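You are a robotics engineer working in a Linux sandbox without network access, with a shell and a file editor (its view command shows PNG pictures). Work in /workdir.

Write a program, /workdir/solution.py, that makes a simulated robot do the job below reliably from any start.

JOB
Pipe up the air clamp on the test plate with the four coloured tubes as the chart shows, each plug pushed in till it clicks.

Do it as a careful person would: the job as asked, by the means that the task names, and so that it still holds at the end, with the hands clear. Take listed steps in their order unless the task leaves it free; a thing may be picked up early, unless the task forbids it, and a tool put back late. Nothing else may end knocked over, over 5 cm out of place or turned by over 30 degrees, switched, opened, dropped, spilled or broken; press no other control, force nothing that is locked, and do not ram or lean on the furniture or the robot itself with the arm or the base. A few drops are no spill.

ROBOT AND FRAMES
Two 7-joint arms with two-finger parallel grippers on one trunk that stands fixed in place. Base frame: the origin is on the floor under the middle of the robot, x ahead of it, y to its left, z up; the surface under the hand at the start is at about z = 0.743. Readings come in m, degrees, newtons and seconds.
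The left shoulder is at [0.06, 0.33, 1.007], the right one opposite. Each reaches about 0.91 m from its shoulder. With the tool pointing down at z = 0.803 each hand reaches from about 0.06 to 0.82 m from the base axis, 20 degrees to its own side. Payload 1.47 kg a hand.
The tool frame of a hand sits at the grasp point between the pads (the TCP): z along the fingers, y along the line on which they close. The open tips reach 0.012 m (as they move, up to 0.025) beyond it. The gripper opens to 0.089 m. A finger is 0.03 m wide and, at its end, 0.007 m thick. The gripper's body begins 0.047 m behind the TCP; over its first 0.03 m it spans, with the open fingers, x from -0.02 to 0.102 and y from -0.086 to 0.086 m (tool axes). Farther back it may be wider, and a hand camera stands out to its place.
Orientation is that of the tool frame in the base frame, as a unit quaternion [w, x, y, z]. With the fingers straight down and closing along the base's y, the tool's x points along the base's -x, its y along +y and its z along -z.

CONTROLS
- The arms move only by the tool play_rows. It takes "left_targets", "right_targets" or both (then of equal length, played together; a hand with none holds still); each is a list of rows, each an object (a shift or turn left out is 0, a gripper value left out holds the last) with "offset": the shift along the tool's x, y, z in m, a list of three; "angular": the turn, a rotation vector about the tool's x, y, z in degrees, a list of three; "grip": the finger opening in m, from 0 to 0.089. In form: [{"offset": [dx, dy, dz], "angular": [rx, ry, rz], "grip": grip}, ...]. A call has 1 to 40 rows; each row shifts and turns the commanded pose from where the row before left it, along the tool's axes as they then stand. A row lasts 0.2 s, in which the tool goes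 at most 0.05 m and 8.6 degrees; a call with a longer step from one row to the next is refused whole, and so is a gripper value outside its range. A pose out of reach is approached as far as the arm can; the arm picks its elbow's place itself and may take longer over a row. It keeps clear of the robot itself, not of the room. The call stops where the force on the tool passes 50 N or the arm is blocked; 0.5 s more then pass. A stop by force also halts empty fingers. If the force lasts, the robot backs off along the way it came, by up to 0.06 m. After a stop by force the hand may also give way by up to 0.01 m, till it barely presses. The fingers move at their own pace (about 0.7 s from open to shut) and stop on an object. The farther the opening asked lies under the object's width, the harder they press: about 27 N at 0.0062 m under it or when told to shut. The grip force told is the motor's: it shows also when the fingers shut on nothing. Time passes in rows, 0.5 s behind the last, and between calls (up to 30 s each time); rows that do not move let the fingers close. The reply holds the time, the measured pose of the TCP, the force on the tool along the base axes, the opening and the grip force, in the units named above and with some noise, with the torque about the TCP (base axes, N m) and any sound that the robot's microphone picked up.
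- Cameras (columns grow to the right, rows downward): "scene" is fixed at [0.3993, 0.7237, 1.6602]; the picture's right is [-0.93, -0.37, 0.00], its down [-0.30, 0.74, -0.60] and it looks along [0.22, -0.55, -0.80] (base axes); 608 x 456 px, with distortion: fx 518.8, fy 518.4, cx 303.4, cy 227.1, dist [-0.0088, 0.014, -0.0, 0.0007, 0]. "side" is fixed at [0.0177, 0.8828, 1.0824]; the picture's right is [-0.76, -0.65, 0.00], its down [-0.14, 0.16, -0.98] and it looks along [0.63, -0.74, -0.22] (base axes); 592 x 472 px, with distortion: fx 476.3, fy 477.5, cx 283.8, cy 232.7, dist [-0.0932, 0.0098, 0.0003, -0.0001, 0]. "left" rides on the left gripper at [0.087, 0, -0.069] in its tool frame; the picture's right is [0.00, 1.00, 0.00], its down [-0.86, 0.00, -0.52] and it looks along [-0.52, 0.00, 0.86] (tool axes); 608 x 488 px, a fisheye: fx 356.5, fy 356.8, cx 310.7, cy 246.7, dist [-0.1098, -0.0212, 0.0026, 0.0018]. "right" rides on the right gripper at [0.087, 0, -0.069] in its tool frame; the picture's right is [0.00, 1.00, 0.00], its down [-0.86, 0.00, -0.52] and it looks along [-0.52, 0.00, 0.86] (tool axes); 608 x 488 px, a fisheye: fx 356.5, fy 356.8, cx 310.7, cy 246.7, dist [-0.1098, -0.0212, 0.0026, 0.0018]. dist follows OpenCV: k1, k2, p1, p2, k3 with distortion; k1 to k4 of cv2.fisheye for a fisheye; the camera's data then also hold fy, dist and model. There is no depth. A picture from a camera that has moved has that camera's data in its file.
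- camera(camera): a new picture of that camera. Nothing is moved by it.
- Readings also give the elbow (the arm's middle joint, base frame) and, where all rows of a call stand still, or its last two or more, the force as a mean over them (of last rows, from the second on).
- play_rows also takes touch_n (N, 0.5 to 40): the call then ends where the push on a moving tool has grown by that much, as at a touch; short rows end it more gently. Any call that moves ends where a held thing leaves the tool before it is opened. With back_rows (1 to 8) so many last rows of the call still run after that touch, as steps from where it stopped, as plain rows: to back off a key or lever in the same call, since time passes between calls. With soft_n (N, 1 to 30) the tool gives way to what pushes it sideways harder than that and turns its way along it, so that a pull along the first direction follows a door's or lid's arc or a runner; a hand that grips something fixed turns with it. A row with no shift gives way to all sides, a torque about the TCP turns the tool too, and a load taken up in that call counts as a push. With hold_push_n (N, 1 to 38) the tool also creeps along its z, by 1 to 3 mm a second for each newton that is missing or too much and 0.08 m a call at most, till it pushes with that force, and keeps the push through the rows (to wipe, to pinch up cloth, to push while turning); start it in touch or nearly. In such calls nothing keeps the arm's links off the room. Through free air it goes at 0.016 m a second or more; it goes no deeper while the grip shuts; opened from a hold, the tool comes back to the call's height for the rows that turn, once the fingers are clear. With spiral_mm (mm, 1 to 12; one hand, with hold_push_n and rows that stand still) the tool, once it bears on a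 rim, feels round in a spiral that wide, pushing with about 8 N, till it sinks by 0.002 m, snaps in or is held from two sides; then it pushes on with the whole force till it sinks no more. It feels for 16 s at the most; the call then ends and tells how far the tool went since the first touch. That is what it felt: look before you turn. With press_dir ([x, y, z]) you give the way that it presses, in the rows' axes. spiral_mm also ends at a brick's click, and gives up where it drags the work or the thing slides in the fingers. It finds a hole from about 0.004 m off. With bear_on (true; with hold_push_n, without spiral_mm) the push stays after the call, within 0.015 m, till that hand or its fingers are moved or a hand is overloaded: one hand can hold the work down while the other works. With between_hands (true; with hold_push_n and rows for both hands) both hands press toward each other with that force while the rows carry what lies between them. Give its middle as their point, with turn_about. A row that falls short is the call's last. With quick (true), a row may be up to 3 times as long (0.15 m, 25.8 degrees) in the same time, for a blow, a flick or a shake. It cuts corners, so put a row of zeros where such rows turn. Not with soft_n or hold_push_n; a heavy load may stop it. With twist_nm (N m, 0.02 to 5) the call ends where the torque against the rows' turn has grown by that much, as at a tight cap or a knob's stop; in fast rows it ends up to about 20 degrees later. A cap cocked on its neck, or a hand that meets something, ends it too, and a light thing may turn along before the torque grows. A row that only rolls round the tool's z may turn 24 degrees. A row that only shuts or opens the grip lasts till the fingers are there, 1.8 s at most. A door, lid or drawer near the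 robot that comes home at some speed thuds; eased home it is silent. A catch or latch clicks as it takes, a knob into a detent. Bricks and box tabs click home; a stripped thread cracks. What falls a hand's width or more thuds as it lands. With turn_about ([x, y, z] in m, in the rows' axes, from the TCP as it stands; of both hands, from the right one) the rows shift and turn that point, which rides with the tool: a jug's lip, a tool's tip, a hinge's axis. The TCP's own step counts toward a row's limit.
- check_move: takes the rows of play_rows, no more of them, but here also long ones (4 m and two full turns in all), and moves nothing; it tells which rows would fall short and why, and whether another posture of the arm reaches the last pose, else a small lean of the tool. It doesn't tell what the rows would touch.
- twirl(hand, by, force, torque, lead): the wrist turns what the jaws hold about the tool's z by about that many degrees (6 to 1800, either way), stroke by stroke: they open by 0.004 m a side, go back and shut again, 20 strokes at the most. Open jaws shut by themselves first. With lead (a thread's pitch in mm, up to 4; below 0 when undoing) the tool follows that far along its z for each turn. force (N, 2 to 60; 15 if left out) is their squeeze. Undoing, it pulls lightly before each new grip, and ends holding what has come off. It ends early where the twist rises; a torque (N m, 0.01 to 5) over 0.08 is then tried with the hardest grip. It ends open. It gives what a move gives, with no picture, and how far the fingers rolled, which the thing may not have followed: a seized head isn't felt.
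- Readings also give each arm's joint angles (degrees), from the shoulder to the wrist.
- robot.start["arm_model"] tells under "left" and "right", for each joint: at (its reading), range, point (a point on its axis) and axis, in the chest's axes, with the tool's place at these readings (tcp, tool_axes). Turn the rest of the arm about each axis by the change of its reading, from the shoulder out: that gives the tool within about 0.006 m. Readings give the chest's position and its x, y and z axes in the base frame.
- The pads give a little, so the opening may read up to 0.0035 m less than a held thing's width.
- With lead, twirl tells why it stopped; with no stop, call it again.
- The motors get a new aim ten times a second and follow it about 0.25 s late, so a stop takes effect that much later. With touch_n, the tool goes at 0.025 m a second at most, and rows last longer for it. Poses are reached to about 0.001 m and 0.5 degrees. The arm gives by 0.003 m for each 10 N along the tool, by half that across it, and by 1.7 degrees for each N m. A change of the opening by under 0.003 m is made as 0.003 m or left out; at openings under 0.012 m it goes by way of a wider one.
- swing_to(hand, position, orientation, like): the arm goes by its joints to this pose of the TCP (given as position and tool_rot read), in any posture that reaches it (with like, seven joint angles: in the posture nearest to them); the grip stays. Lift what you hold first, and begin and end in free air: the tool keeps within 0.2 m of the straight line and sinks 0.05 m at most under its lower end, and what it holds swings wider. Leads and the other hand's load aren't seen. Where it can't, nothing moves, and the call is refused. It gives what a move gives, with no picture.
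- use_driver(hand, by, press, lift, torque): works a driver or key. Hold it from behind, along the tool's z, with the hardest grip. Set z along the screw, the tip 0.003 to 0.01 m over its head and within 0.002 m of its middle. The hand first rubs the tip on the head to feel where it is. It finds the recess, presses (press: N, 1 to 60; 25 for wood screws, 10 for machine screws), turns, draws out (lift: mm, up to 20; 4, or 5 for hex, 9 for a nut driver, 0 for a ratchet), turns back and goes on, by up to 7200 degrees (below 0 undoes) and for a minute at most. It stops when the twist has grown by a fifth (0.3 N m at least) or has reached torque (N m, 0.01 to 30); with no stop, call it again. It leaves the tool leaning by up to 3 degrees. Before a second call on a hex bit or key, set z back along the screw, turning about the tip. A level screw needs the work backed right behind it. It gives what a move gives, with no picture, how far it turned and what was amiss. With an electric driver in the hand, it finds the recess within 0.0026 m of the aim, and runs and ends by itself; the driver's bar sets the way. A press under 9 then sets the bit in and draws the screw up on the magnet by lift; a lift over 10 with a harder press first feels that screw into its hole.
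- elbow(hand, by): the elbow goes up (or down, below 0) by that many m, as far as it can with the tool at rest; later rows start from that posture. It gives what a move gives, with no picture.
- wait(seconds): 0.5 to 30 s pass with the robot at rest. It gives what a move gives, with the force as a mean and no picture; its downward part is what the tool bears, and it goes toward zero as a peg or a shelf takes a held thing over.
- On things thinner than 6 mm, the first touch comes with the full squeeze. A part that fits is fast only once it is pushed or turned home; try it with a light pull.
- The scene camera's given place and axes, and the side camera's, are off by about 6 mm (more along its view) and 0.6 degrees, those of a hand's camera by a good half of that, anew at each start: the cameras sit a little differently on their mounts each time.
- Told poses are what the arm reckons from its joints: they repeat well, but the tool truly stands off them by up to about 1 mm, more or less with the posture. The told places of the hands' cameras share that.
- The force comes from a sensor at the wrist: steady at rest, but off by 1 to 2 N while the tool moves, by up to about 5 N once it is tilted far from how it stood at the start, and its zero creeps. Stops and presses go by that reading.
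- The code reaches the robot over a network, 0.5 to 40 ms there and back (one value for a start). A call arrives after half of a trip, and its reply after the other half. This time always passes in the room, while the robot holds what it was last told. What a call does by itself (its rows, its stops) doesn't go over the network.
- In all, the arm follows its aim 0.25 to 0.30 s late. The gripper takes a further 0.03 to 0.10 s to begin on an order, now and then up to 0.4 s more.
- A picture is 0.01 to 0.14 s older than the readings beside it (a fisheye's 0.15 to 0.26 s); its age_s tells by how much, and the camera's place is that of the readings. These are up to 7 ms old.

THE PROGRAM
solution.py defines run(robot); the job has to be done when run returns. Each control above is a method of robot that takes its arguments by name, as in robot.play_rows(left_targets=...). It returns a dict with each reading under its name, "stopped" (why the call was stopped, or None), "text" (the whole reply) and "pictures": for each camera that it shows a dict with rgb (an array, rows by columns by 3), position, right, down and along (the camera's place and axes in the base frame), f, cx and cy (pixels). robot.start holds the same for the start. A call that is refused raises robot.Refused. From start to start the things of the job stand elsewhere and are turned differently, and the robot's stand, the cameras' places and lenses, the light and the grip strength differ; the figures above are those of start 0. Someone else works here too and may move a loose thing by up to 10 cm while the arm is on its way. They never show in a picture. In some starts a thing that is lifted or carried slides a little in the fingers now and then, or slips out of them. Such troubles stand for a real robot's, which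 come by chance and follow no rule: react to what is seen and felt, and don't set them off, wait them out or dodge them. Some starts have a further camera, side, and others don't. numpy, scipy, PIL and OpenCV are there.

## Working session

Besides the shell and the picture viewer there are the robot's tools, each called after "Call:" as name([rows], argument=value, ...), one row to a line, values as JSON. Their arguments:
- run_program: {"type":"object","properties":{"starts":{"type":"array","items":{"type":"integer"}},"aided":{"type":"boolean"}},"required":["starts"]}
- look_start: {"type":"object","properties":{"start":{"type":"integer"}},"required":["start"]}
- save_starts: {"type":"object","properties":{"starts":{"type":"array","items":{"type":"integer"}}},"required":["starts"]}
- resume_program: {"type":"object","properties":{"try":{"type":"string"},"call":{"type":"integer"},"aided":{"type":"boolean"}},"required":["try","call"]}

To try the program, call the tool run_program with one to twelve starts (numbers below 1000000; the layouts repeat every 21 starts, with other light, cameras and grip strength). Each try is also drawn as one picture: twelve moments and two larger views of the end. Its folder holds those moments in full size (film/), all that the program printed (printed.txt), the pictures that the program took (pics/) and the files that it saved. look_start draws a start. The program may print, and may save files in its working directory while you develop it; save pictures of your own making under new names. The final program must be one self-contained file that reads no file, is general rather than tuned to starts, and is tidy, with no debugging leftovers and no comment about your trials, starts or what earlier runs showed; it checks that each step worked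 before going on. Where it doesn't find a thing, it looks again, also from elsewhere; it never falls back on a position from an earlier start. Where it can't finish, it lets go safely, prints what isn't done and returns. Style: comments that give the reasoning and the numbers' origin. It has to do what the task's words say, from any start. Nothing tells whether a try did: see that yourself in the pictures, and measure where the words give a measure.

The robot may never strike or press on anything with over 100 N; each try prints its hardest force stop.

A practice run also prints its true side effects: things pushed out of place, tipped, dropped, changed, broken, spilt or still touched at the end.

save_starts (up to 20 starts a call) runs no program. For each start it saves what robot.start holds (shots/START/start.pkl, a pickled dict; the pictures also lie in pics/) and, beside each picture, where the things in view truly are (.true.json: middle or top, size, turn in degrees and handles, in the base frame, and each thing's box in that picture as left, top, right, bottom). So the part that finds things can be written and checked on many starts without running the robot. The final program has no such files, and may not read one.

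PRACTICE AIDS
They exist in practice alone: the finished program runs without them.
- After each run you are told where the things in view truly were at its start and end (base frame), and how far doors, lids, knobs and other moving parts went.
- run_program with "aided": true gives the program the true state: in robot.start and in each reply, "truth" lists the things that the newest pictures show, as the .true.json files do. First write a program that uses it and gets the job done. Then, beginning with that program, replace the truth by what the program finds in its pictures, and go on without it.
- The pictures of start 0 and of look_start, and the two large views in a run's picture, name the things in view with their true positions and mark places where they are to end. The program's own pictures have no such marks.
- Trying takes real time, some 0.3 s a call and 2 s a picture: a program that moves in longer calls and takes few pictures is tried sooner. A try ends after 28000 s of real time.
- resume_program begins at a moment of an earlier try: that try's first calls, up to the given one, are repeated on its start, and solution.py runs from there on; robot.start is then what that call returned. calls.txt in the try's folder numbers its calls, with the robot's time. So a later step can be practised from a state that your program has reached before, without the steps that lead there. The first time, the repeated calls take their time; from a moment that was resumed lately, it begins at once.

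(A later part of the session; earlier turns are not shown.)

```bash
cd /workdir; cat src/p6_rig.py src/p7_survey.py
```

```text
# ---------------------------------------------------------------- moving the arms
class Trouble(Exception):
    """A step did not work; the message says how."""


def rows_along(path, step, turn):
    """Rows for play_rows that lead through a list of poses, with no row longer than step or turn."""
    poses = [path[0]]
    for a, b in zip(path, path[1:]):
        n = int(max(np.linalg.norm(b[:3] - a[:3]) / step, np.linalg.norm(b[3:] - a[3:]) / turn)) + 1
        poses += [a + (b - a) * (k + 1) / n for k in range(n)]
    return [{"offset": ((b[:3] - a[:3]) @ axes(a)).tolist(),
             "angular": Rotation.from_matrix(axes(a).T @ axes(b)).as_rotvec(degrees=True).tolist()}
            for a, b in zip(poses, poses[1:])]


class Rig:
    """The two arms, with their latest readings."""

    def __init__(self, robot):
        self.robot, self.now = robot, dict(robot.start)
        self.seats, self.mounts = {}, {hand: np.zeros(6) for hand in HANDS}
        self.sounds = []

    def call(self, tool, **arguments):
        try:
            reply = getattr(self.robot, tool)(**arguments)
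        except self.robot.Refused as refusal:
            raise Trouble(f"{tool} was refused: {refusal}") from refusal
        self.now.update(reply)
        self.sounds += [line for line in reply["text"].splitlines() if line.startswith("heard")]
        return reply

    def heard(self, sound, forget=True):
        """Whether the microphone has picked up this sound since it was last forgotten."""
        found = any(sound in line for line in self.sounds)
        if forget:
            self.sounds = [line.replace(sound, "") for line in self.sounds]
        return found

    def width(self, hand):
        return self.now[hand + "_width"]

    def force(self, hand):
        return np.array(self.now[hand + "_wrist_force"])

    def at(self, hand):
        """The hand's pose.  Its last joint stops where the yaw equals the arm's own bearing, so the
        yaw is counted from there: 0 to 360 degrees more than that bearing."""
        point, (w, x, y, z) = np.array(self.now[hand + "_position"]), self.now[hand + "_tool_rot"]
        turn = Rotation.from_matrix(Rotation.from_quat([x, y, z, w]).as_matrix() * [-1.0, 1.0, -1.0])
        yaw, pitch, roll = turn.as_euler("ZYX", degrees=True)
        near = bearing(point - shoulder(hand)) + 180.0 + SIDE[hand] * self.now[hand + "_joint angles"][6]
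        return pose(point, near + wrap(yaw - near), -pitch, roll)

    def wound(self, hand, to):
        """The pose, wound the way that is nearest to how the wrist stands."""
        now = self.at(hand)[3]
        return min(windings(hand, to[None]), key=lambda path: abs(path[0, 3] - now))[0]

    def play(self, paths, step=0.045, turn=8.0, grip=None, rest=0, **options):
        """Move one or both hands through lists of poses.  Gives the last reply."""
        rows = {hand: rows_along([self.at(hand), *path], step, turn) for hand, path in paths.items()}
        count = max(map(len, rows.values())) + rest
        for hand in rows:
            rows[hand] += [{}] * (count - len(rows[hand]))
            if grip is not None:
                rows[hand][0]["grip"] = grip
        for k in range(0, count, 40):
            reply = self.call("play_rows", **{hand + "_targets": rows[hand][k:k + 40] for hand in rows}, **options)
            if reply["stopped"]:
                break
        return reply

    def go(self, paths, **options):
        """Move through free air, and make sure that the hands got there."""
        for _ in range(2):
            reply = self.play(paths, **options)
            if reply["stopped"]:
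                raise Trouble("a move was stopped: " + reply["stopped"])
            errors = np.abs([self.at(hand) - path[-1] for hand, path in paths.items()])
            if errors[:, :3].max() < 0.006 and errors[:, 3:].max() < 2.5:
                return
            paths = {hand: path[-1:] for hand, path in paths.items()}
        raise Trouble("a pose was out of reach")

    def settle(self, hand, to):
        """The joints stick by a millimetre or two: step again until the reading agrees."""
        for _ in range(3):
            if np.linalg.norm(self.at(hand)[:3] - to[:3]) < 0.0005:
                break
            self.go({hand: [to]}, step=0.012)

    def nudge(self, hand, by):
        """Shift the arm's aim, which under a load lies ahead of the hand, and rest for a steady force."""
        count = int(np.linalg.norm(by) / 0.0015) + 1
        rows = [{"offset": (by @ axes(self.at(hand)) / count).tolist()}] * count
        return self.call("play_rows", **{hand + "_targets": rows + [{}] * 3})

    def grip(self, hand, width):
        self.call("play_rows", **{hand + "_targets": [{"grip": width}]})

    def unwind(self, hand):
        """Reaching out from near the shoulder can leave the upper arm turned half round, near the
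        stops of its first and third joints.  Swing it back, with the hand where it is."""
        joints, at = self.now[hand + "_joint angles"], self.at(hand)
        if abs(joints[2]) > 70.0:
            towards = bearing(at[:3] - shoulder(hand))
            like = [-SIDE[hand] * towards, 10.0, 0.0, joints[3], 0.0, joints[5],
                    float(np.clip(SIDE[hand] * (at[3] - towards - 180.0), -170.0, 170.0))]
            try:
                self.call("swing_to", hand=hand, position=at[:3].tolist(),
                          orientation=self.now[hand + "_tool_rot"], like=like)
            except Trouble:
                pass    # the rows may well do without it

    def look(self, hand):
        """A picture; the hand has to have been still for 0.3 s, as a fisheye's picture is that old."""
        picture = self.call("camera", camera=hand)["pictures"][hand]
        seat = self.seats.setdefault(hand, camera_seat(picture, self.at(hand)))
        return View(hand, picture, self.at(hand), self.width(hand), seat, self.mounts[hand])


# ---------------------------------------------------------------- looking the work over
def survey(rig):
    """Find the plate, then look at its ports from several sides to calibrate both cameras."""
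    def look(place, yaw, tilt, roll=0.0):
        rig.go({hand: [eased(hand, rig.wound(hand, pose(place(s), yaw(s), tilt, roll * s)), 5.0)]
                for hand, s in SIDE.items()}, grip=OPEN, rest=2)
        return [rig.look(hand) for hand in HANDS]

    views = []
    for x, y, z in ((0.51, 0.17, 0.97), (0.56, 0.25, 0.97), (0.46, 0.14, 0.97), (0.60, 0.14, 1.04)):
        views += look(lambda s: [x, s * y, z], lambda s: 0.0, 15.0)
        plate = find_plate(views)
        if plate:
            break
    else:
        raise Trouble("the test plate's ports were not found")
    for k, (u, v, w, yaw, tilt, roll) in enumerate((
            (-0.19, 0.15, 0.15, 0.0, -15.0, 0.0),       # this one shows the fingertips before the plain mat
            (-0.13, 0.15, 0.09, 0.0, 20.0, 0.0), (-0.09, 0.15, 0.16, 45.0, 10.0, 0.0),
            (-0.12, 0.22, 0.12, 15.0, 12.0, 22.0), (-0.10, 0.26, 0.10, 10.0, 15.0, 0.0),
            (-0.09, 0.13, 0.13, 20.0, 10.0, -10.0))):
        views += look(lambda s: plate.to_base([u, s * v, w]), lambda s: plate.yaw + s * yaw, tilt, roll)
        if k >= 3:
            for within in (0.016, 0.005):
                plate, rig.mounts, counts = adjust(views, plate, rig.mounts, within)
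            if min(counts.values()) >= 12:      # twice as many numbers as a mount has unknowns, twice over
                break
    if min(counts.values()) < 6:
        raise Trouble("the ports were seen too seldom to calibrate the cameras")
    return plate, {hand: colour_cast([view for view in views if view.hand == hand], plate) for hand in HANDS}


def colour_at(views, name, points, mask="open", witnesses=1):
    """How surely a tube of this colour is at each point: every view that sees the point has to show it,
    and there have to be so many of them."""
    pixels = [view.project(points) for view in views]
    sees = np.array([sample(getattr(view, mask), px) > 0.5 for view, px in zip(views, pixels)])
    values = np.array([sample(view.colour[name], px) for view, px in zip(views, pixels)])
    return np.where(sees, values, 1.0).min(0) * (sees.sum(0) >= witnesses)


def in_the_way(views, hold, raised):
    """Whether another tube lies where the fingers have to go.  Loose tubes lie flat; the raised ones,
    which are plugged in, are looked for up to the ports' height, and between the fingers too.  It takes
    two views to tell a tube's height, and to tell a loop of the tube itself from the part to be taken."""
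    frame = np.array([hold.axis, heading(hold.yaw + 90.0), UP])
    middle = hold.point - hold.axis * (0.010 if hold.is_plug else 0.0)
    for name in CHART:
        boxes = [(0.0115, 0.022, -0.002, 0.002, 1 + (name == hold.colour))]
        if name in raised and name != hold.colour:
            boxes.append((0.0, 0.026, 0.014, 0.040, 2))
        for near, far, low, high, witnesses in boxes:
            grid = np.mgrid[-0.018:0.019:0.002, near:far:0.002, low:high:0.003].reshape(3, -1).T
            points = middle + np.vstack([grid, grid * [1.0, -1.0, 1.0]]) @ frame
            if (colour_at(views, name, points, witnesses=witnesses) > 0.5).sum() > 5:
                return True
    return False


class Overview:
    """The tubes as views from above show them: for each colour its free plugs, spots along it, and
    whether something lies across it or hides a part of it."""

    def __init__(self, views, plate, plugged):
        self.views, maps = views, [Map(view, plate) for view in views]
        self.plugs, self.spots, self.covered = {}, {}, {}
        for name, ports in CHART.items():
            taken = [before_port(plate, port, -0.012) for port in ports if port in plugged]
            if len(taken) == 2:
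                continue
            found, self.spots[name] = [], []
            for flat in maps:
                view = flat.view
                self.spots[name] += [spot for spot in flat.spots(name) if self.nearest(spot.point)[0] is view
                                     and box_distance(plate.to_plate(spot.point), BENCH) < 0.02]
                for guess in flat.plugs(name):
                    ray = unit(guess.point - view.place)
                    if -ray[2] > 0.6 and all(np.linalg.norm(np.cross(point - view.place, ray)) > 0.025 for point in taken):
                        plug = lying_plug(view, guess, plate)
                        if plug.quality > 0.68:     # a bare piece of tube gives about 0.55
                            found.append((plug.quality * guess.quality * -ray[2], plug))
            self.plugs[name] = []
            for _, plug in sorted(found, key=lambda entry: -entry[0]):
                if len(self.plugs[name]) + len(taken) < 2 and all(
                        np.linalg.norm(plug.point - other.point) > 0.05 for other in self.plugs[name]):
                    self.plugs[name].append(plug)
            self.covered[name] = self.crossed(name, maps)

    def nearest(self, point):
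        """The view that looks most steeply on the point, in a list of one."""
        return [max(self.views, key=lambda view: sample(view.open, view.project(point[None]))[0]
                    - unit(point - view.place)[2])]

    def crossed(self, name, maps):
        """A tube that runs under another one shows as two or more long pieces."""
        if not self.spots[name]:
            return True
        middle = np.median([spot.point for spot in self.spots[name]], 0)
        flat = next(flat for flat in maps if flat.view is self.nearest(middle)[0])
        on_bench = flat.colour[name][int((BENCH[0] - Map.CORNER[0]) / Map.STEP):]
        stats = cv2.connectedComponentsWithStats((on_bench > 0.4).astype(np.uint8))[2][1:]
        return (np.hypot(stats[:, 2], stats[:, 3]) * Map.STEP > 0.04).sum() > 1
```

```bash
cd /workdir; head -280 src/p8_job.py
```

```text
# ---------------------------------------------------------------- the job
class Step:
    """One thing to do: take a hold with a hand, and carry it along the path that route(hold) gives."""

    def __init__(self, hand, hold, route=None, port=None, raking=None):
        self.hand, self.hold, self.route, self.port, self.raking = hand, hold, route, port, raking


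class Job:
    def __init__(self, robot):
        self.rig = Rig(robot)
        self.plugged = set()        # ports that have their plug
        self.doubted = set()        # those of them whose plug may have come loose since
        self.pressed = set()        # those that have been pressed home again
        self.failures = []          # (hand, hold) of the steps that went wrong
        self.shifts = dict.fromkeys(CHART, 0)
        self.plate = self.casts = None

    # ------------------------------------------------------------ looking
    def look(self, hand):
        view = self.rig.look(hand)
        read_colours(view, self.plate, self.casts[hand])
        return view

    def look_from(self, paths):
        self.rig.go(paths, rest=2)
        return [self.look(hand) for hand in paths]

    def over(self, hand, to):
        """The way to a pose over the fixtures: up, across and down."""
        now = self.rig.at(hand)
        high = [moved(at, UP * max(TRAVEL_Z - at[2], 0.0)) for at in (now, to)]
        return [eased(hand, at, -WRIST_SLACK) for at in high] + [to]

    def set_out(self, hand, to):
        """Take a hand to a pose, and the other one out of its way."""
        idle = next(other for other in HANDS if other != hand)
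        parked = pose([0.40, 0.53 * SIDE[idle], 1.08], *self.rig.at(idle)[3:])
        self.rig.unwind(hand)
        self.rig.go({hand: self.over(hand, to), idle: self.over(idle, eased(idle, parked, 30.0))}, grip=OPEN, rest=2)

    def overview(self, again):
        """Look down on the bench with both hands; each time that it is again, from other places too."""
        places = [(-0.10, 0.20), (-0.19, 0.36), (-0.20, 0.15), (-0.02, 0.30)]
        views = []
        for u, v in places[:1] + [places[1 + k % 3] for k in range(min(again, 3))]:
            wanted = {hand: pose(self.plate.to_base([u, s * v, 0.25]), self.plate.yaw, -8.0) for hand, s in SIDE.items()}
            views += self.look_from({hand: self.over(hand, eased(hand, self.rig.wound(hand, at), 12.0))
                                     for hand, at in wanted.items()})
        seen = Overview(views, self.plate, self.plugged)
        if self.rig.heard("pop"):
            self.doubted |= self.plugged
        self.doubted |= {port for name in CHART for port in CHART[name]
                         if port in self.plugged - self.pressed and not self.looks_plugged(seen, name, port)}
        return seen

    def looks_plugged(self, seen, name, port):
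        """Where no finger hides them, the back of the sleeve and the tube's first bit show before the port."""
        line = self.plate.port(port) - np.outer(np.arange(0.018, 0.038, 0.002), self.plate.axes[0])
        return colour_at(seen.nearest(line[-1]), name, line, "past_hand", witnesses=0).mean() > 0.6

    # ------------------------------------------------------------ choosing
    def raised(self):
        return [name for name in CHART if self.plugged & set(CHART[name])]

    def second_route(self, hand, first, second):
        def route(plug):
            paths = windings(hand, second_path(self.plate, plug, first, second))
            if not paths:
                return np.inf, None
            inserted = moved(paths[0][-1], (STAND_OFF + 0.012) * self.plate.axes[0])
            return strain(hand, np.vstack([paths[0], inserted])), paths[0]
        return route

    def first_route(self, hand, port, angle):
        def route(plug):
            grasp, ways = self.rig.wound(hand, grasp_pose(plug)), []
            for end, in windings(hand, holding(before_port(self.plate, port, STAND_OFF), self.plate.yaw)[None]):
                path, cost = first_path(self.plate, hand, grasp, end, plug.colour, port, angle)
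                inserted = moved(end, (STAND_OFF + 0.012) * self.plate.axes[0])
                ways.append((cost + strain(hand, np.vstack([path, inserted])) + abs(end[3] - grasp[3]) / 900.0, path))
            return min(ways, key=lambda way: way[0])
        return route

    def shift_route(self, hand, change, lift):
        """Take a tube by a spot, carry it where lift(pose) says, and put it down turned and moved as
        change(spot) says."""
        def route(spot):
            best = np.inf, None
            for flip in (0.0, 180.0):
                point, turn = change(spot)
                start = grasp_pose(spot) + [0.0, 0.0, 0.0, flip, 0.0, 0.0]
                end = pose([*point[:2], self.plate.floor(point) + FINGERTIP + 0.012], start[3] + turn)
                for path in windings(hand, np.array([start, moved(start, UP * 0.04), end])):
                    high = [eased(hand, lift(path[k]), -WRIST_SLACK) for k in (0, 2)]
                    path = np.array([*path[:2], *high, moved(path[2], UP * 0.04), path[2]])
                    cost = strain(hand, path) + abs(path[0, 3] - self.rig.at(hand)[3]) / 900.0
                    if cost < best[0] and fits(self.plate, path[0]):
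                        best = cost, path
            return best
        return route

    def tails(self, name, first, second):
        """The angles at which the tail may be laid so that a hand can finish the tube, with their costs."""
        options = []
        for angle, cost in tail_angles(name):
            free = tail_end(self.plate, name, first, angle)
            cost += min(self.second_route(hand, first, second)(free)[0] for hand in HANDS)
            cost += 0.4 * (angle * (PORT_V[second] - PORT_V[first]) < 0.0)      # the longer way round
            if cost < np.inf:
                options.append((angle, cost))
        return options

    def plug_steps(self, seen, plug):
        """The ways to bring this plug to a port, with their costs."""
        hangs = self.plate.to_plate(plug.point)[0] < BENCH[0] - 0.027      # past the edge by more than its sleeve
        if hangs or not fits(self.plate, grasp_pose(plug)) or in_the_way(seen.views, plug, self.raised()):
            return []
        steps = []
        for hand, (port, other) in itertools.product(HANDS, itertools.permutations(CHART[plug.colour])):
            if port in self.plugged or stretch(hand, grasp_pose(plug)) > REACH:
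                continue
            if other in self.plugged:
                routes = [(self.second_route(hand, other, port), 0.0)]
            else:
                routes = [(self.first_route(hand, port, angle), cost) for angle, cost in self.tails(plug.colour, port, other)]
            steps += [(cost + route(plug)[0] + self.bad_luck(hand, plug), Step(hand, plug, route, port))
                      for route, cost in routes]
        return [step for step in steps if step[0] < np.inf]

    def swings(self, seen, name, port):
        """For a tube that is plugged in at one end: spots to take it by, ways to swing its tail about the
        port, each with a cost, and how to lift it."""
        plate, span, pivot = self.plate, SPAN[name], before_port(self.plate, port, 0.009)
        spots = [(abs(np.linalg.norm(spot.point - pivot) - 0.7 * span) / 0.1, spot) for spot in seen.spots[name]
                 if 0.14 < np.linalg.norm(spot.point - pivot) < span - 0.06]    # there it lies on the bench
        changes = []
        for angle, cost in self.tails(name, port, next(other for other in CHART[name] if other != port)):
            def swing(spot, way=plate.yaw + 180.0 - angle):
                reach = np.linalg.norm((spot.point - pivot)[:2]) - 0.015
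                along = spot.yaw + 180.0 * (spot.axis @ (spot.point - pivot) < 0.0)
                return pivot + reach * heading(way), wrap(way - along)
            changes.append((cost + 2.0 * in_the_way(seen.views, tail_end(plate, name, port, angle), self.raised()), swing))
        # High enough for a hanging plug to clear the bench's edge, and nearer the port so as not to pull.
        return spots, changes, lambda at: moved(at, UP * 0.11 + 0.025 * plate.axes[0])

    def lays(self, seen, name):
        """The same for a loose tube, which is laid along the plate, best by a spot near its middle."""
        plate, span = self.plate, SPAN[name]
        ends = max(itertools.combinations([hold.point for hold in seen.spots[name] + seen.plugs[name]], 2),
                   key=lambda pair: np.linalg.norm(pair[0] - pair[1]))
        middle, turn = (ends[0] + ends[1]) / 2.0, (plate.yaw - bearing(ends[0] - ends[1])) % 180.0 - 90.0
        changes = []
        for u, v in itertools.product((-0.11, -0.165, -0.26), np.arange(-0.25, 0.26, 0.1)):
            place = plate.to_base([u, v, 0.0])
            place[2] = plate.floor(place) + PLUG_R
            plugs = [Hold(name, place + s * span / 2.0 * plate.axes[1], plate.yaw + s * 90.0) for s in (1, -1)]
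            costs = [cost for plug in plugs for cost, _ in self.plug_steps(seen, plug)]
            if costs and np.linalg.norm(place - middle) > 0.05:
                line = place + np.outer(np.linspace(-0.55, 0.55, 80) * span, plate.axes[1])
                crowded = any(colour_at(seen.nearest(place), other, line + du * plate.axes[0]).max() > 0.8
                              for other in CHART if other != name for du in (-0.02, 0.0, 0.02))
                crowded += any(self.caged(point, self.raised()) for point in line)

                def lay(spot, place=place):
                    return place + Rotation.from_euler("z", turn, degrees=True).apply(spot.point - middle), turn
                changes.append((min(costs) + crowded + 0.8 * (u < PLATE[0]) + abs(v) / 2.0, lay))

        def lift(at):       # over the plate, where it would do no harm if it fell
            return moved(at, UP * 0.6 * span + max(-0.15 - plate.to_plate(at[:3])[0], 0.0) * plate.axes[0])
        return [(np.linalg.norm(spot.point - middle) / 0.1, spot) for spot in seen.spots[name]], changes, lift

    def shift_steps(self, seen, name):
        """The ways to lay a tube so that one of its plugs can be brought to a port, with their costs."""
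        if len(seen.spots[name]) < 2:
            return []
        taken = self.plugged & set(CHART[name])
        spots, changes, lift = self.swings(seen, name, *taken) if taken else self.lays(seen, name)
        free = ((cost, spot) for cost, spot in sorted(spots, key=lambda entry: entry[0] + self.bad_luck(None, entry[1]))
                if any(fits(self.plate, grasp_pose(spot) + [0.0, 0.0, 0.0, flip, 0.0, 0.0]) for flip in (0.0, 180.0))
                and not in_the_way(seen.views, spot, self.raised()))
        steps = []
        for (spot_cost, spot), (change_cost, change), hand in itertools.product(
                itertools.islice(free, 6), sorted(changes, key=lambda entry: entry[0])[:6], HANDS):
            route = self.shift_route(hand, change, lift)
            steps.append((spot_cost + change_cost + route(spot)[0] + self.bad_luck(hand, spot), Step(hand, spot, route)))
        return [step for step in steps if step[0] < np.inf]

    def rake_steps(self, seen, name):
        """The ways to rake a tube away from the fixtures, or a plug away from the rim, with their costs.
        Raked near its middle, a tube moves as a whole."""
        plate, steps = self.plate, []
        holds = [(spot, -0.11, np.linalg.norm(spot.point - np.mean([other.point for other in seen.spots[name]], 0)) / 0.1)
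                 for spot in seen.spots[name] if plate.to_plate(spot.point)[0] > -0.075 and name not in self.raised()]
        holds += [(plug, -0.255, 1.0) for plug in seen.plugs[name] if -0.24 < plate.to_plate(plug.point)[0] < PLATE[0]]
        for (hold, to, cost), side in itertools.product(holds, (1.0, -1.0)):
            path = rake_path(plate, hold, side, to) if abs(hold.axis @ plate.axes[0]) < 0.6 else None
            if path is not None:
                ahead = to - 0.01 - plate.to_plate(hold.point)[0]
                swept = hold.point + skin(np.array([ahead, 0.03, -0.025, 0.025, 0.0, 0.0]), 0.002) @ plate.axes
                cost += sum(3.0 * (colour_at(seen.views, other, swept).max() > 0.8) for other in CHART if other != name)
                steps += [(cost + strain(hand, wound) + self.bad_luck(hand, hold), Step(hand, hold, raking=wound))
                          for hand in HANDS for wound in windings(hand, path)]
        return [step for step in steps if step[0] < np.inf]

    def bad_luck(self, hand, hold):
        """What has failed at this place before is tried later than other ways."""
        return sum(2.0 + 0.5 * (hand == before) for before, other in self.failures
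                   if other.colour == hold.colour and np.linalg.norm(other.point - hold.point) < 0.03)

    def caged(self, point, names):
        """Whether the point is within a finger's room of the loops that these tubes make when plugged in."""
        u, v, _ = self.plate.to_plate(point)
        ends = [sorted(PORT_V[port] for port in CHART[name]) for name in names]
        return u > -0.18 and any(low - 0.03 < v < high + 0.03 for low, high in ends)

    def traps(self, seen, name):
        """How many loose tubes this one's loop would lie across and leave with no plug in the open."""
        return sum(any(self.caged(spot.point, [name]) for spot in seen.spots[other]) and not any(
            fits(self.plate, grasp_pose(plug)) and not self.caged(plug.point, [name, *self.raised()])
            for plug in seen.plugs[other]) for other in seen.plugs if other != name)

    def choose(self, seen):
        """The cheapest step.  A loose tube that hangs over the bench's edge is saved before it creeps off,
        and a begun tube is finished.  Then come those near the ports and others that a finished loop
        would cage in, and one that lies on top goes before the one beneath it.  A tube is only shifted
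        where its plugs are hard to use as it lies."""
        def delay(name):
            depths = [-self.plate.to_plate(hold.point)[0] for hold in seen.spots[name] + seen.plugs[name]] or [0.2]
            if name in self.raised():
                return -3.0
            if max(depths) > -BENCH[0]:
                return -8.0
            return min(np.median(depths), 0.18) / 0.08 + 1.5 * seen.covered[name] + 3.0 * self.traps(seen, name)

        steps = []
        for name in sorted(seen.plugs, key=delay):
            if steps and delay(name) > min(cost for cost, _ in steps):
                break
            options = [step for plug in seen.plugs[name] for step in self.plug_steps(seen, plug)]
            for more in (self.shift_steps, self.rake_steps):
                if not options or min(cost for cost, _ in options) > 2.4:
                    options += [(cost + 0.3 + self.shifts[name], step) for cost, step in more(seen, name)]
            steps += [(delay(name) + cost, step) for cost, step in options]
        return min(steps, key=lambda entry: entry[0])[1] if steps else None

    # ------------------------------------------------------------ taking hold
    def path_for(self, step, hold):
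        """The step's path from this hold on, or None if the hand cannot take it so."""
        cost, path = step.route(hold)
        return path if cost < np.inf and fits(self.plate, path[0]) else None

    def find_again(self, step, views, near, within):
        """The step's hold as the last of the views shows it.  On a tube, a spot close by will do."""
        flat = Map(views[-1], self.plate)
        if near.is_plug:
            found = [lying_plug(views[-1], guess, self.plate) for guess in flat.plugs(near.colour, near.point, within)]
            found = [plug for plug in found if plug.quality > 0.62][:1]
        else:
            found = sorted(flat.spots(near.colour, near.point, within),
                           key=lambda spot: np.linalg.norm(spot.point - near.point))[:7]
            found = [spot for spot in found if self.path_for(step, spot) is not None
                     and not in_the_way(views, spot, self.raised())]
        if not found:
            raise Trouble(f"the {step.hold} is gone, or there is no room beside it")
        return found[0]

    def close_look(self, step):
        """Look at the hold from beside it and from over it.  Gives it as it lies now, and its path."""
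        rig, plate, hand = self.rig, self.plate, step.hand

        def path_for(hold):
            path = self.path_for(step, hold)
            if path is None:
                raise Trouble(f"the {hold} cannot be taken as it lies")
            return path

        # Seen from 0.11 to one side, the hold's height and slope show; the side nearer the arm is easier.
```

```bash
cd /workdir; tail -n +281 src/p8_job.py; cat dev/hook.py
```

```text
        yaw = path_for(step.hold)[0, 3]
        sides = [pose([*(step.hold.point + s * 0.11 * heading(yaw + 90.0))[:2], TRAVEL_Z - 0.02], yaw) for s in (1, -1)]
        self.set_out(hand, eased(hand, min(sides, key=lambda at: stretch(hand, at) + plate.to_plate(at[:3])[0]), -10.0))
        views = [self.look(hand)]
        first = self.find_again(step, views, step.hold, 0.13)      # someone may have moved it by 0.1
        hover = moved(path_for(first)[0], UP * HOVER)
        views += self.look_from({hand: [eased(hand, moved(hover, UP * 0.11), -WRIST_SLACK), hover]})
        hold = self.find_again(step, views, first, 0.05)
        if hold.is_plug:
            # Two views give the height to 1 mm and the slope to 2 degrees.  If the plug lies flat, or
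            # they disagree because it is still creeping over the bench, the bench gives them better.
            both = plug_from(views, [first, hold], plate)
            if both.quality < 0.68 and hold.quality < 0.8:
                raise Trouble(f"the two looks at the {hold} disagree")
            if both.quality >= 0.68 and (abs(both.point[2] - hold.point[2]) > 0.0025 or abs(both.pitch) > 4.5):
                hold = both
            if in_the_way(views, hold, self.raised()):
                raise Trouble(f"another tube is too near the {hold}")
        return hold, path_for(hold)

    def check_grip(self, hand, hold):
        """The pads may read 3.5 mm too little.  To shift a tube, its sleeve will do as well."""
        if not 2.0 * (PLUG_R if hold.is_plug else TUBE_R) - 0.0035 < self.rig.width(hand) < 2.0 * PLUG_R + 0.002:
            raise Trouble(f"the {hold.colour} {'plug' if hold.is_plug else 'tube'} is not in the fingers")

    def take(self, hand, hold, grasp):
        """Go down till the fingertips feel the bench, or to the grasp where nothing is under them, and grip.
        Gives the hold's place in the tool frame and how far the hand leans against it."""
        rig = self.rig
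        rig.go({hand: [moved(grasp, UP * 0.02)]}, step=0.02)
        rig.settle(hand, moved(grasp, UP * 0.012))
        reply = rig.play({hand: [moved(grasp, UP * -0.003)]}, step=0.0015, touch_n=2.5)
        if not reply["stopped"]:
            rig.play({hand: [grasp]})
        elif rig.at(hand)[2] > grasp[2] + 0.003:
            raise Trouble(f"the fingers came down on something beside the {hold}")
        rig.grip(hand, 0.0)
        self.check_grip(hand, hold)
        at = rig.at(hand)
        return (hold.point - at[:3]) @ axes(at) * [1.0, 0.0, 1.0], at[4] - hold.pitch

    def rake(self, step):
        rig, hand, (down, out) = self.rig, step.hand, step.raking
        self.set_out(hand, moved(down, UP * 0.14))
        rig.grip(hand, 0.0)
        rig.go({hand: [moved(down, UP * 0.02)]}, step=0.02)
        rig.settle(hand, moved(down, UP * 0.012))
        rig.play({hand: [moved(down, UP * -0.005)]}, step=0.0015, touch_n=2.5)
        above = rig.at(hand)[2] - down[2]
        if above > 0.003:
            raise Trouble(f"the fingers came down on something beside the {step.hold}")
        self.shifts[step.hold.colour] += 1
        rig.play({hand: [moved(at, UP * (above + 0.001)) for at in (down, out)]}, step=0.005, touch_n=8.0)
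        rig.go({hand: [moved(rig.at(hand), UP * 0.08)]}, step=0.02)
        rig.grip(hand, OPEN)

    def let_go(self, hand):
        """Put down what the hand holds, clear of the fixtures, then open it and lift it."""
        rig, plate = self.rig, self.plate
        at = rig.at(hand)
        if 0.002 < rig.width(hand) < 0.018 and at[2] > plate.floor(at[:3]) + 0.04:
            u = plate.to_plate(at[:3])[0]
            at = moved(at, (np.clip(u, -0.27, -0.07) - u) * plate.axes[0])
            down = pose([*at[:2], plate.floor(at[:3]) + FINGERTIP + 0.01], at[3], TILT)
            if not rig.play({hand: [at, moved(down, UP * min(at[2] - down[2], 0.04))]}, step=0.03)["stopped"]:
                rig.play({hand: [down]}, step=0.005, touch_n=3.0)
        rig.grip(hand, OPEN)
        at = rig.at(hand)
        if at[2] < TRAVEL_Z - 0.1:
            rig.play({hand: [moved(at, UP * 0.06 - 0.008 * plate.axes[0])]}, step=0.02)

    # ------------------------------------------------------------ plugging in
    def push(self, hand, tip, hole, zero):
        """Push the held plug in from just before the hole.  Tells whether it clicked.

        A straight plug clicks at 15 to 17 N and slides in the fingers at about 24 N.  The arm gives
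        sideways under the push, and that or a slant jams the stem.  So the push grows step by step,
        each step gives way to the sideways force, and from 18 N on the plug is rocked, not forced."""
        rig, inward = self.rig, self.plate.axes[0]

        def load():
            return (zero - rig.force(hand)) @ inward

        def depth():
            return (rig.at(hand)[:3] + axes(rig.at(hand)) @ tip - hole) @ inward

        def advance(by):
            reply = rig.nudge(hand, by * inward + (rig.force(hand) - zero + load() * inward) / STIFF_ACROSS)
            if reply["stopped"] or rig.width(hand) < 0.009:
                raise Trouble("the plug left the fingers or the hand was blocked during the push")

        def build_up(force):
            for _ in range(12):
                if load() > force or rig.heard("snap", forget=False):
                    break
                advance(np.clip((force + 1.0 - load()) / STIFF_ALONG, 0.001, 0.0025))

        rig.heard("snap")
        advance(0.006)
        build_up(7.5)
        if depth() < 0.003:     # in the bore it would be 5 mm deep by now, so it is on the rim
            advance(-load() / STIFF_ALONG - 0.002)
            rig.call("play_rows", **{hand + "_targets": [{}] * 3}, hold_push_n=9.0, spiral_mm=5.0,
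                     press_dir=(inward @ axes(rig.at(hand))).tolist(), turn_about=tip.tolist())
        for rock in (-4.0, 4.0, -7.0, 7.0):
            if depth() > 0.002:
                build_up(18.0)
                if not rig.heard("snap", forget=False):
                    rows = [{"angular": [0.0, way * rock / 5.0, 0.0]} for way in (1.0, -1.0) for _ in range(5)]
                    rig.call("play_rows", **{hand + "_targets": rows + [{}] * 3}, turn_about=tip.tolist())
        clicked = rig.heard("snap")
        if clicked:
            build_up(12.0)      # the click comes just before the collar meets the port
        for _ in range(2):      # a loaded arm would jump when the fingers open
            advance(-load() / STIFF_ALONG)
        return clicked

    def leave(self, hand):
        """Let go of a plug in its port, and go up and away from the fixtures."""
        self.rig.grip(hand, OPEN)
        at, inward = self.rig.at(hand), self.plate.axes[0]
        self.rig.go({hand: [moved(at, UP * 0.03 - 0.01 * inward), moved(at, UP * 0.07 - 0.04 * inward)]}, step=0.015)

    def insert(self, hand, colour, port, in_hand, lean):
        """From the stand-off: line the plug up with the port and push it in.  Tells whether it clicked;
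        if not, the hand is at the stand-off again."""
        rig, plate, (inward, left, _) = self.rig, self.plate, self.plate.axes
        stand_off, zero = rig.at(hand), rig.force(hand)
        view = self.look(hand)
        # The picture gives the port's place sideways.  Its height is best taken from the survey, as
        # the plug's was at the grasp: then an error in it cancels.
        hole, pixel = plate.port(port), see_port(view, plate.port(port), plate.yaw, 0.005)
        if pixel is not None:
            hole += (view.on_plane(pixel, hole, inward) - hole) @ left * left
        # A plug that has not moved in the fingers is seen within 1 mm of its place and 2 +- 2 degrees
        # nose down.  More than that is a slide, which is allowed for, or mended by a new grasp.
        plug = held_plug(view, colour, in_hand)
        slid, turned = (plug.point - stand_off[:3]) @ axes(stand_off) - in_hand, stand_off[4] - plug.pitch - 2.0 - lean
        print("port", port, pixel, (hole - plate.port(port)).round(4), (slid * 1000).round(1), round(turned, 1), round(plug.quality, 2), (in_hand - IN_HAND).round(4), round(lean, 1))
        if plug.quality < 0.65 or np.linalg.norm(slid) > 0.005 or not -4.0 - lean < turned < 15.0:
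            print(f"  the {colour} plug has slid in the fingers")
            return False
        if np.linalg.norm(slid) > 0.0012 or abs(turned) > 5.0:
            in_hand, lean = in_hand + slid, max(lean + turned, 2.0)
        ready = holding(hole - (TIP + 0.004) * inward, stand_off[3] + wrap(plate.yaw - stand_off[3]), lean, in_hand)
        rig.go({hand: [ready]}, step=0.008)
        rig.settle(hand, ready)
        clicked = self.push(hand, in_hand + TIP * inward @ axes(ready), hole, zero)
        print("inserted", port, clicked)
        if not clicked:
            rig.go({hand: [moved(rig.at(hand), -0.015 * inward), stand_off]}, step=0.005, rest=2)
        return clicked

    def press(self, port):
        """Take hold of the plug in a port once more and push it home; or find that it is gone."""
        rig, plate, inward = self.rig, self.plate, self.plate.axes[0]
        print("pressing", port, "again")
        self.doubted.discard(port)
        self.pressed.add(port)
        grasp = holding(before_port(plate, port, -0.008), plate.yaw)    # on the sleeve, home or 5 mm short
        hand, path = min(((hand, path) for hand in HANDS for path in windings(hand, grasp[None])),
                         key=lambda way: strain(*way) + stretch(*way)[0])
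        grasp, back = path[0], moved(path[0], UP * 0.06 - 0.04 * inward)
        try:
            self.set_out(hand, back)
            zero = rig.force(hand)
            if see_port(rig.look(hand), plate.port(port), plate.yaw, 0.005) is None:
                rig.go({hand: [moved(grasp, UP * 0.03)]}, step=0.015)
                if rig.play({hand: [grasp]}, step=0.003, touch_n=4.0)["stopped"]:
                    raise Trouble(f"something lies over the plug in {port}")
                rig.grip(hand, 0.0)
            if 0.009 < rig.width(hand) < 0.015:
                self.push(hand, IN_HAND + TIP * inward @ axes(grasp), plate.port(port), zero)
            else:
                self.plugged.discard(port)
        except Trouble as trouble:
            print("  that failed:", trouble)
        self.leave(hand)

    def carry_out(self, step, guarded):
        rig, hand = self.rig, step.hand
        hold, path = self.close_look(step)
        print("hold", hold, round(hold.yaw), round(hold.pitch), round(hold.quality, 2))
        in_hand, lean = self.take(hand, hold, path[0])
        # A tube that runs under another or between the fixtures could snag; a plug pulls out at 10 N or more.
        rig.go({hand: path[1:2]}, step=0.015)
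        if guarded and rig.play({hand: path[2:3]}, touch_n=8.0)["stopped"]:
            rig.play({hand: path[1:2]}, step=0.03)
            raise Trouble(f"the {hold.colour} tube caught on something or slipped")
        rig.go({hand: path[2:]}, step=0.03, turn=7.0, rest=2)
        self.check_grip(hand, hold)
        if not step.port:
            self.shifts[hold.colour] += 1
            self.let_go(hand)
        elif any(self.insert(hand, hold.colour, step.port, in_hand, lean) for _ in range(2)):
            self.plugged.add(step.port)
            self.pressed.discard(step.port)
            self.leave(hand)
        else:
            if hold.colour in self.raised():    # a bent tube would spring off anywhere: unbend it first
                rig.go({hand: path[-2:0:-1]}, step=0.03, turn=7.0)
            raise Trouble(f"the {hold.colour} plug did not click into {step.port}")

    def attempt(self, step, seen):
        name = step.hold.colour
        print(f"{step.hand} hand: {step.hold} to {step.port or 'a better place'}")
        near_fixtures = any(self.plate.to_plate(spot.point)[0] > -0.012 for spot in seen.spots[name])
        try:
            if step.route:
                self.carry_out(step, name not in self.raised() and (seen.covered[name] or near_fixtures))
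            else:
                self.rake(step)
        except Trouble as trouble:
            print("  that failed:", trouble)
            self.failures.append((step.hand, step.hold))
            self.let_go(step.hand)

    def work(self):
        """Look, do the best next step, and look again, until the last look shows all plugs in."""
        self.plate, self.casts = survey(self.rig)
        again = 0
        for _ in range(70):     # eight steps would do if all lay well and nothing slipped
            try:
                seen = self.overview(again)
                if len(self.plugged - self.doubted) == len(PORT_V):
                    return
                step = None if self.doubted else self.choose(seen)
                again = 0 if step or self.doubted else again + 1
                for port in sorted(self.doubted):
                    self.press(port)
                if step:
                    self.attempt(step, seen)
            except Trouble as trouble:
                print("  that failed:", trouble)
                again += 1
            if again > 4:
                raise Trouble("no tube that is left can be seen and reached")


def run(robot):
    job = Job(robot)
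    try:
        job.work()
    except Trouble as trouble:
        print("stopped:", trouble)
    missing = sorted(set(PORT_V) - job.plugged | job.doubted)
    if not missing:
        print("done: all eight plugs clicked in")
        return
    print("not done: no plug is known to be home in", ", ".join(missing))
    for hand in HANDS if job.plate else ():
        with contextlib.suppress(Trouble):
            job.let_go(hand)


# ---- development logging
import pickle as _pk
_LOG=[]; _TAG=['']
_F=open('dbg.txt','w',buffering=1)
def print(*a,**k):
    _F.write(' '.join(map(str,a))+'\n')

_look=Rig.look
def _look2(self,hand):
    v=_look(self,hand)
    pic=dict(self.now['pictures'][hand]); 
    _pk.dump(dict(hand=hand,pic=pic,at=v.at,mount=self.mounts[hand],tag=_TAG[0],truth=self.now.get('truth'),t=self.now.get('t'),width=self.now[hand+'_width']),open('v%03d.pkl'%len(_LOG),'wb'))
    print('   [pic %d %s %s t=%.1f]'%(len(_LOG),hand,_TAG[0],self.now.get('t',0)))
    _LOG.append(1)
    return v
Rig.look=_look2
_call=Rig.call
def _call2(self,tool,**a):
    r=_call(self,tool,**a)
    if tool not in('camera','check_move'):
        hs=[h for h in HANDS if h+'_targets' in a or a.get('hand')==h]
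        ex=[l for l in r['text'].split('\n') if not l.startswith(('t:','left_','right_','chest','left joints allow','right joints allow','stops so far','stopped in','truth'))]
        print('   t%.1f %s'%(r.get('t',0),tool[:4]),*['%s %s w%.4f F%s J%s'%(h[0],np.r_[self.at(h)[:3].round(4),self.at(h)[3:].round(1)].tolist(),self.now[h+'_width'],self.now[h+'_wrist_force'],[round(j) for j in self.now[h+'_joint angles']]) for h in hs],(r['stopped'] or '')[:80],str(ex)[:300] if ex else '')
    return r
Rig.call=_call2
np.set_printoptions(suppress=True,precision=4,linewidth=200)
_survey=survey
def survey(rig):
    plate,casts=_survey(rig)
    _pk.dump((plate.origin,plate.yaw,rig.mounts),open('plate.pkl','wb')); _pk.dump(casts,open('casts.pkl','wb'))
    print('plate',plate.origin,plate.yaw)
    return plate,casts
_run=run
def run(robot):
    import traceback,builtins
    try: _run(robot)
    except Exception:
        print(traceback.format_exc())
    builtins.print(''.join(l for l in open('dbg.txt') if not l.startswith(('   ','port ','hold ','left hand','right hand','plate')) and ' True' not in l)[-1000:])
```

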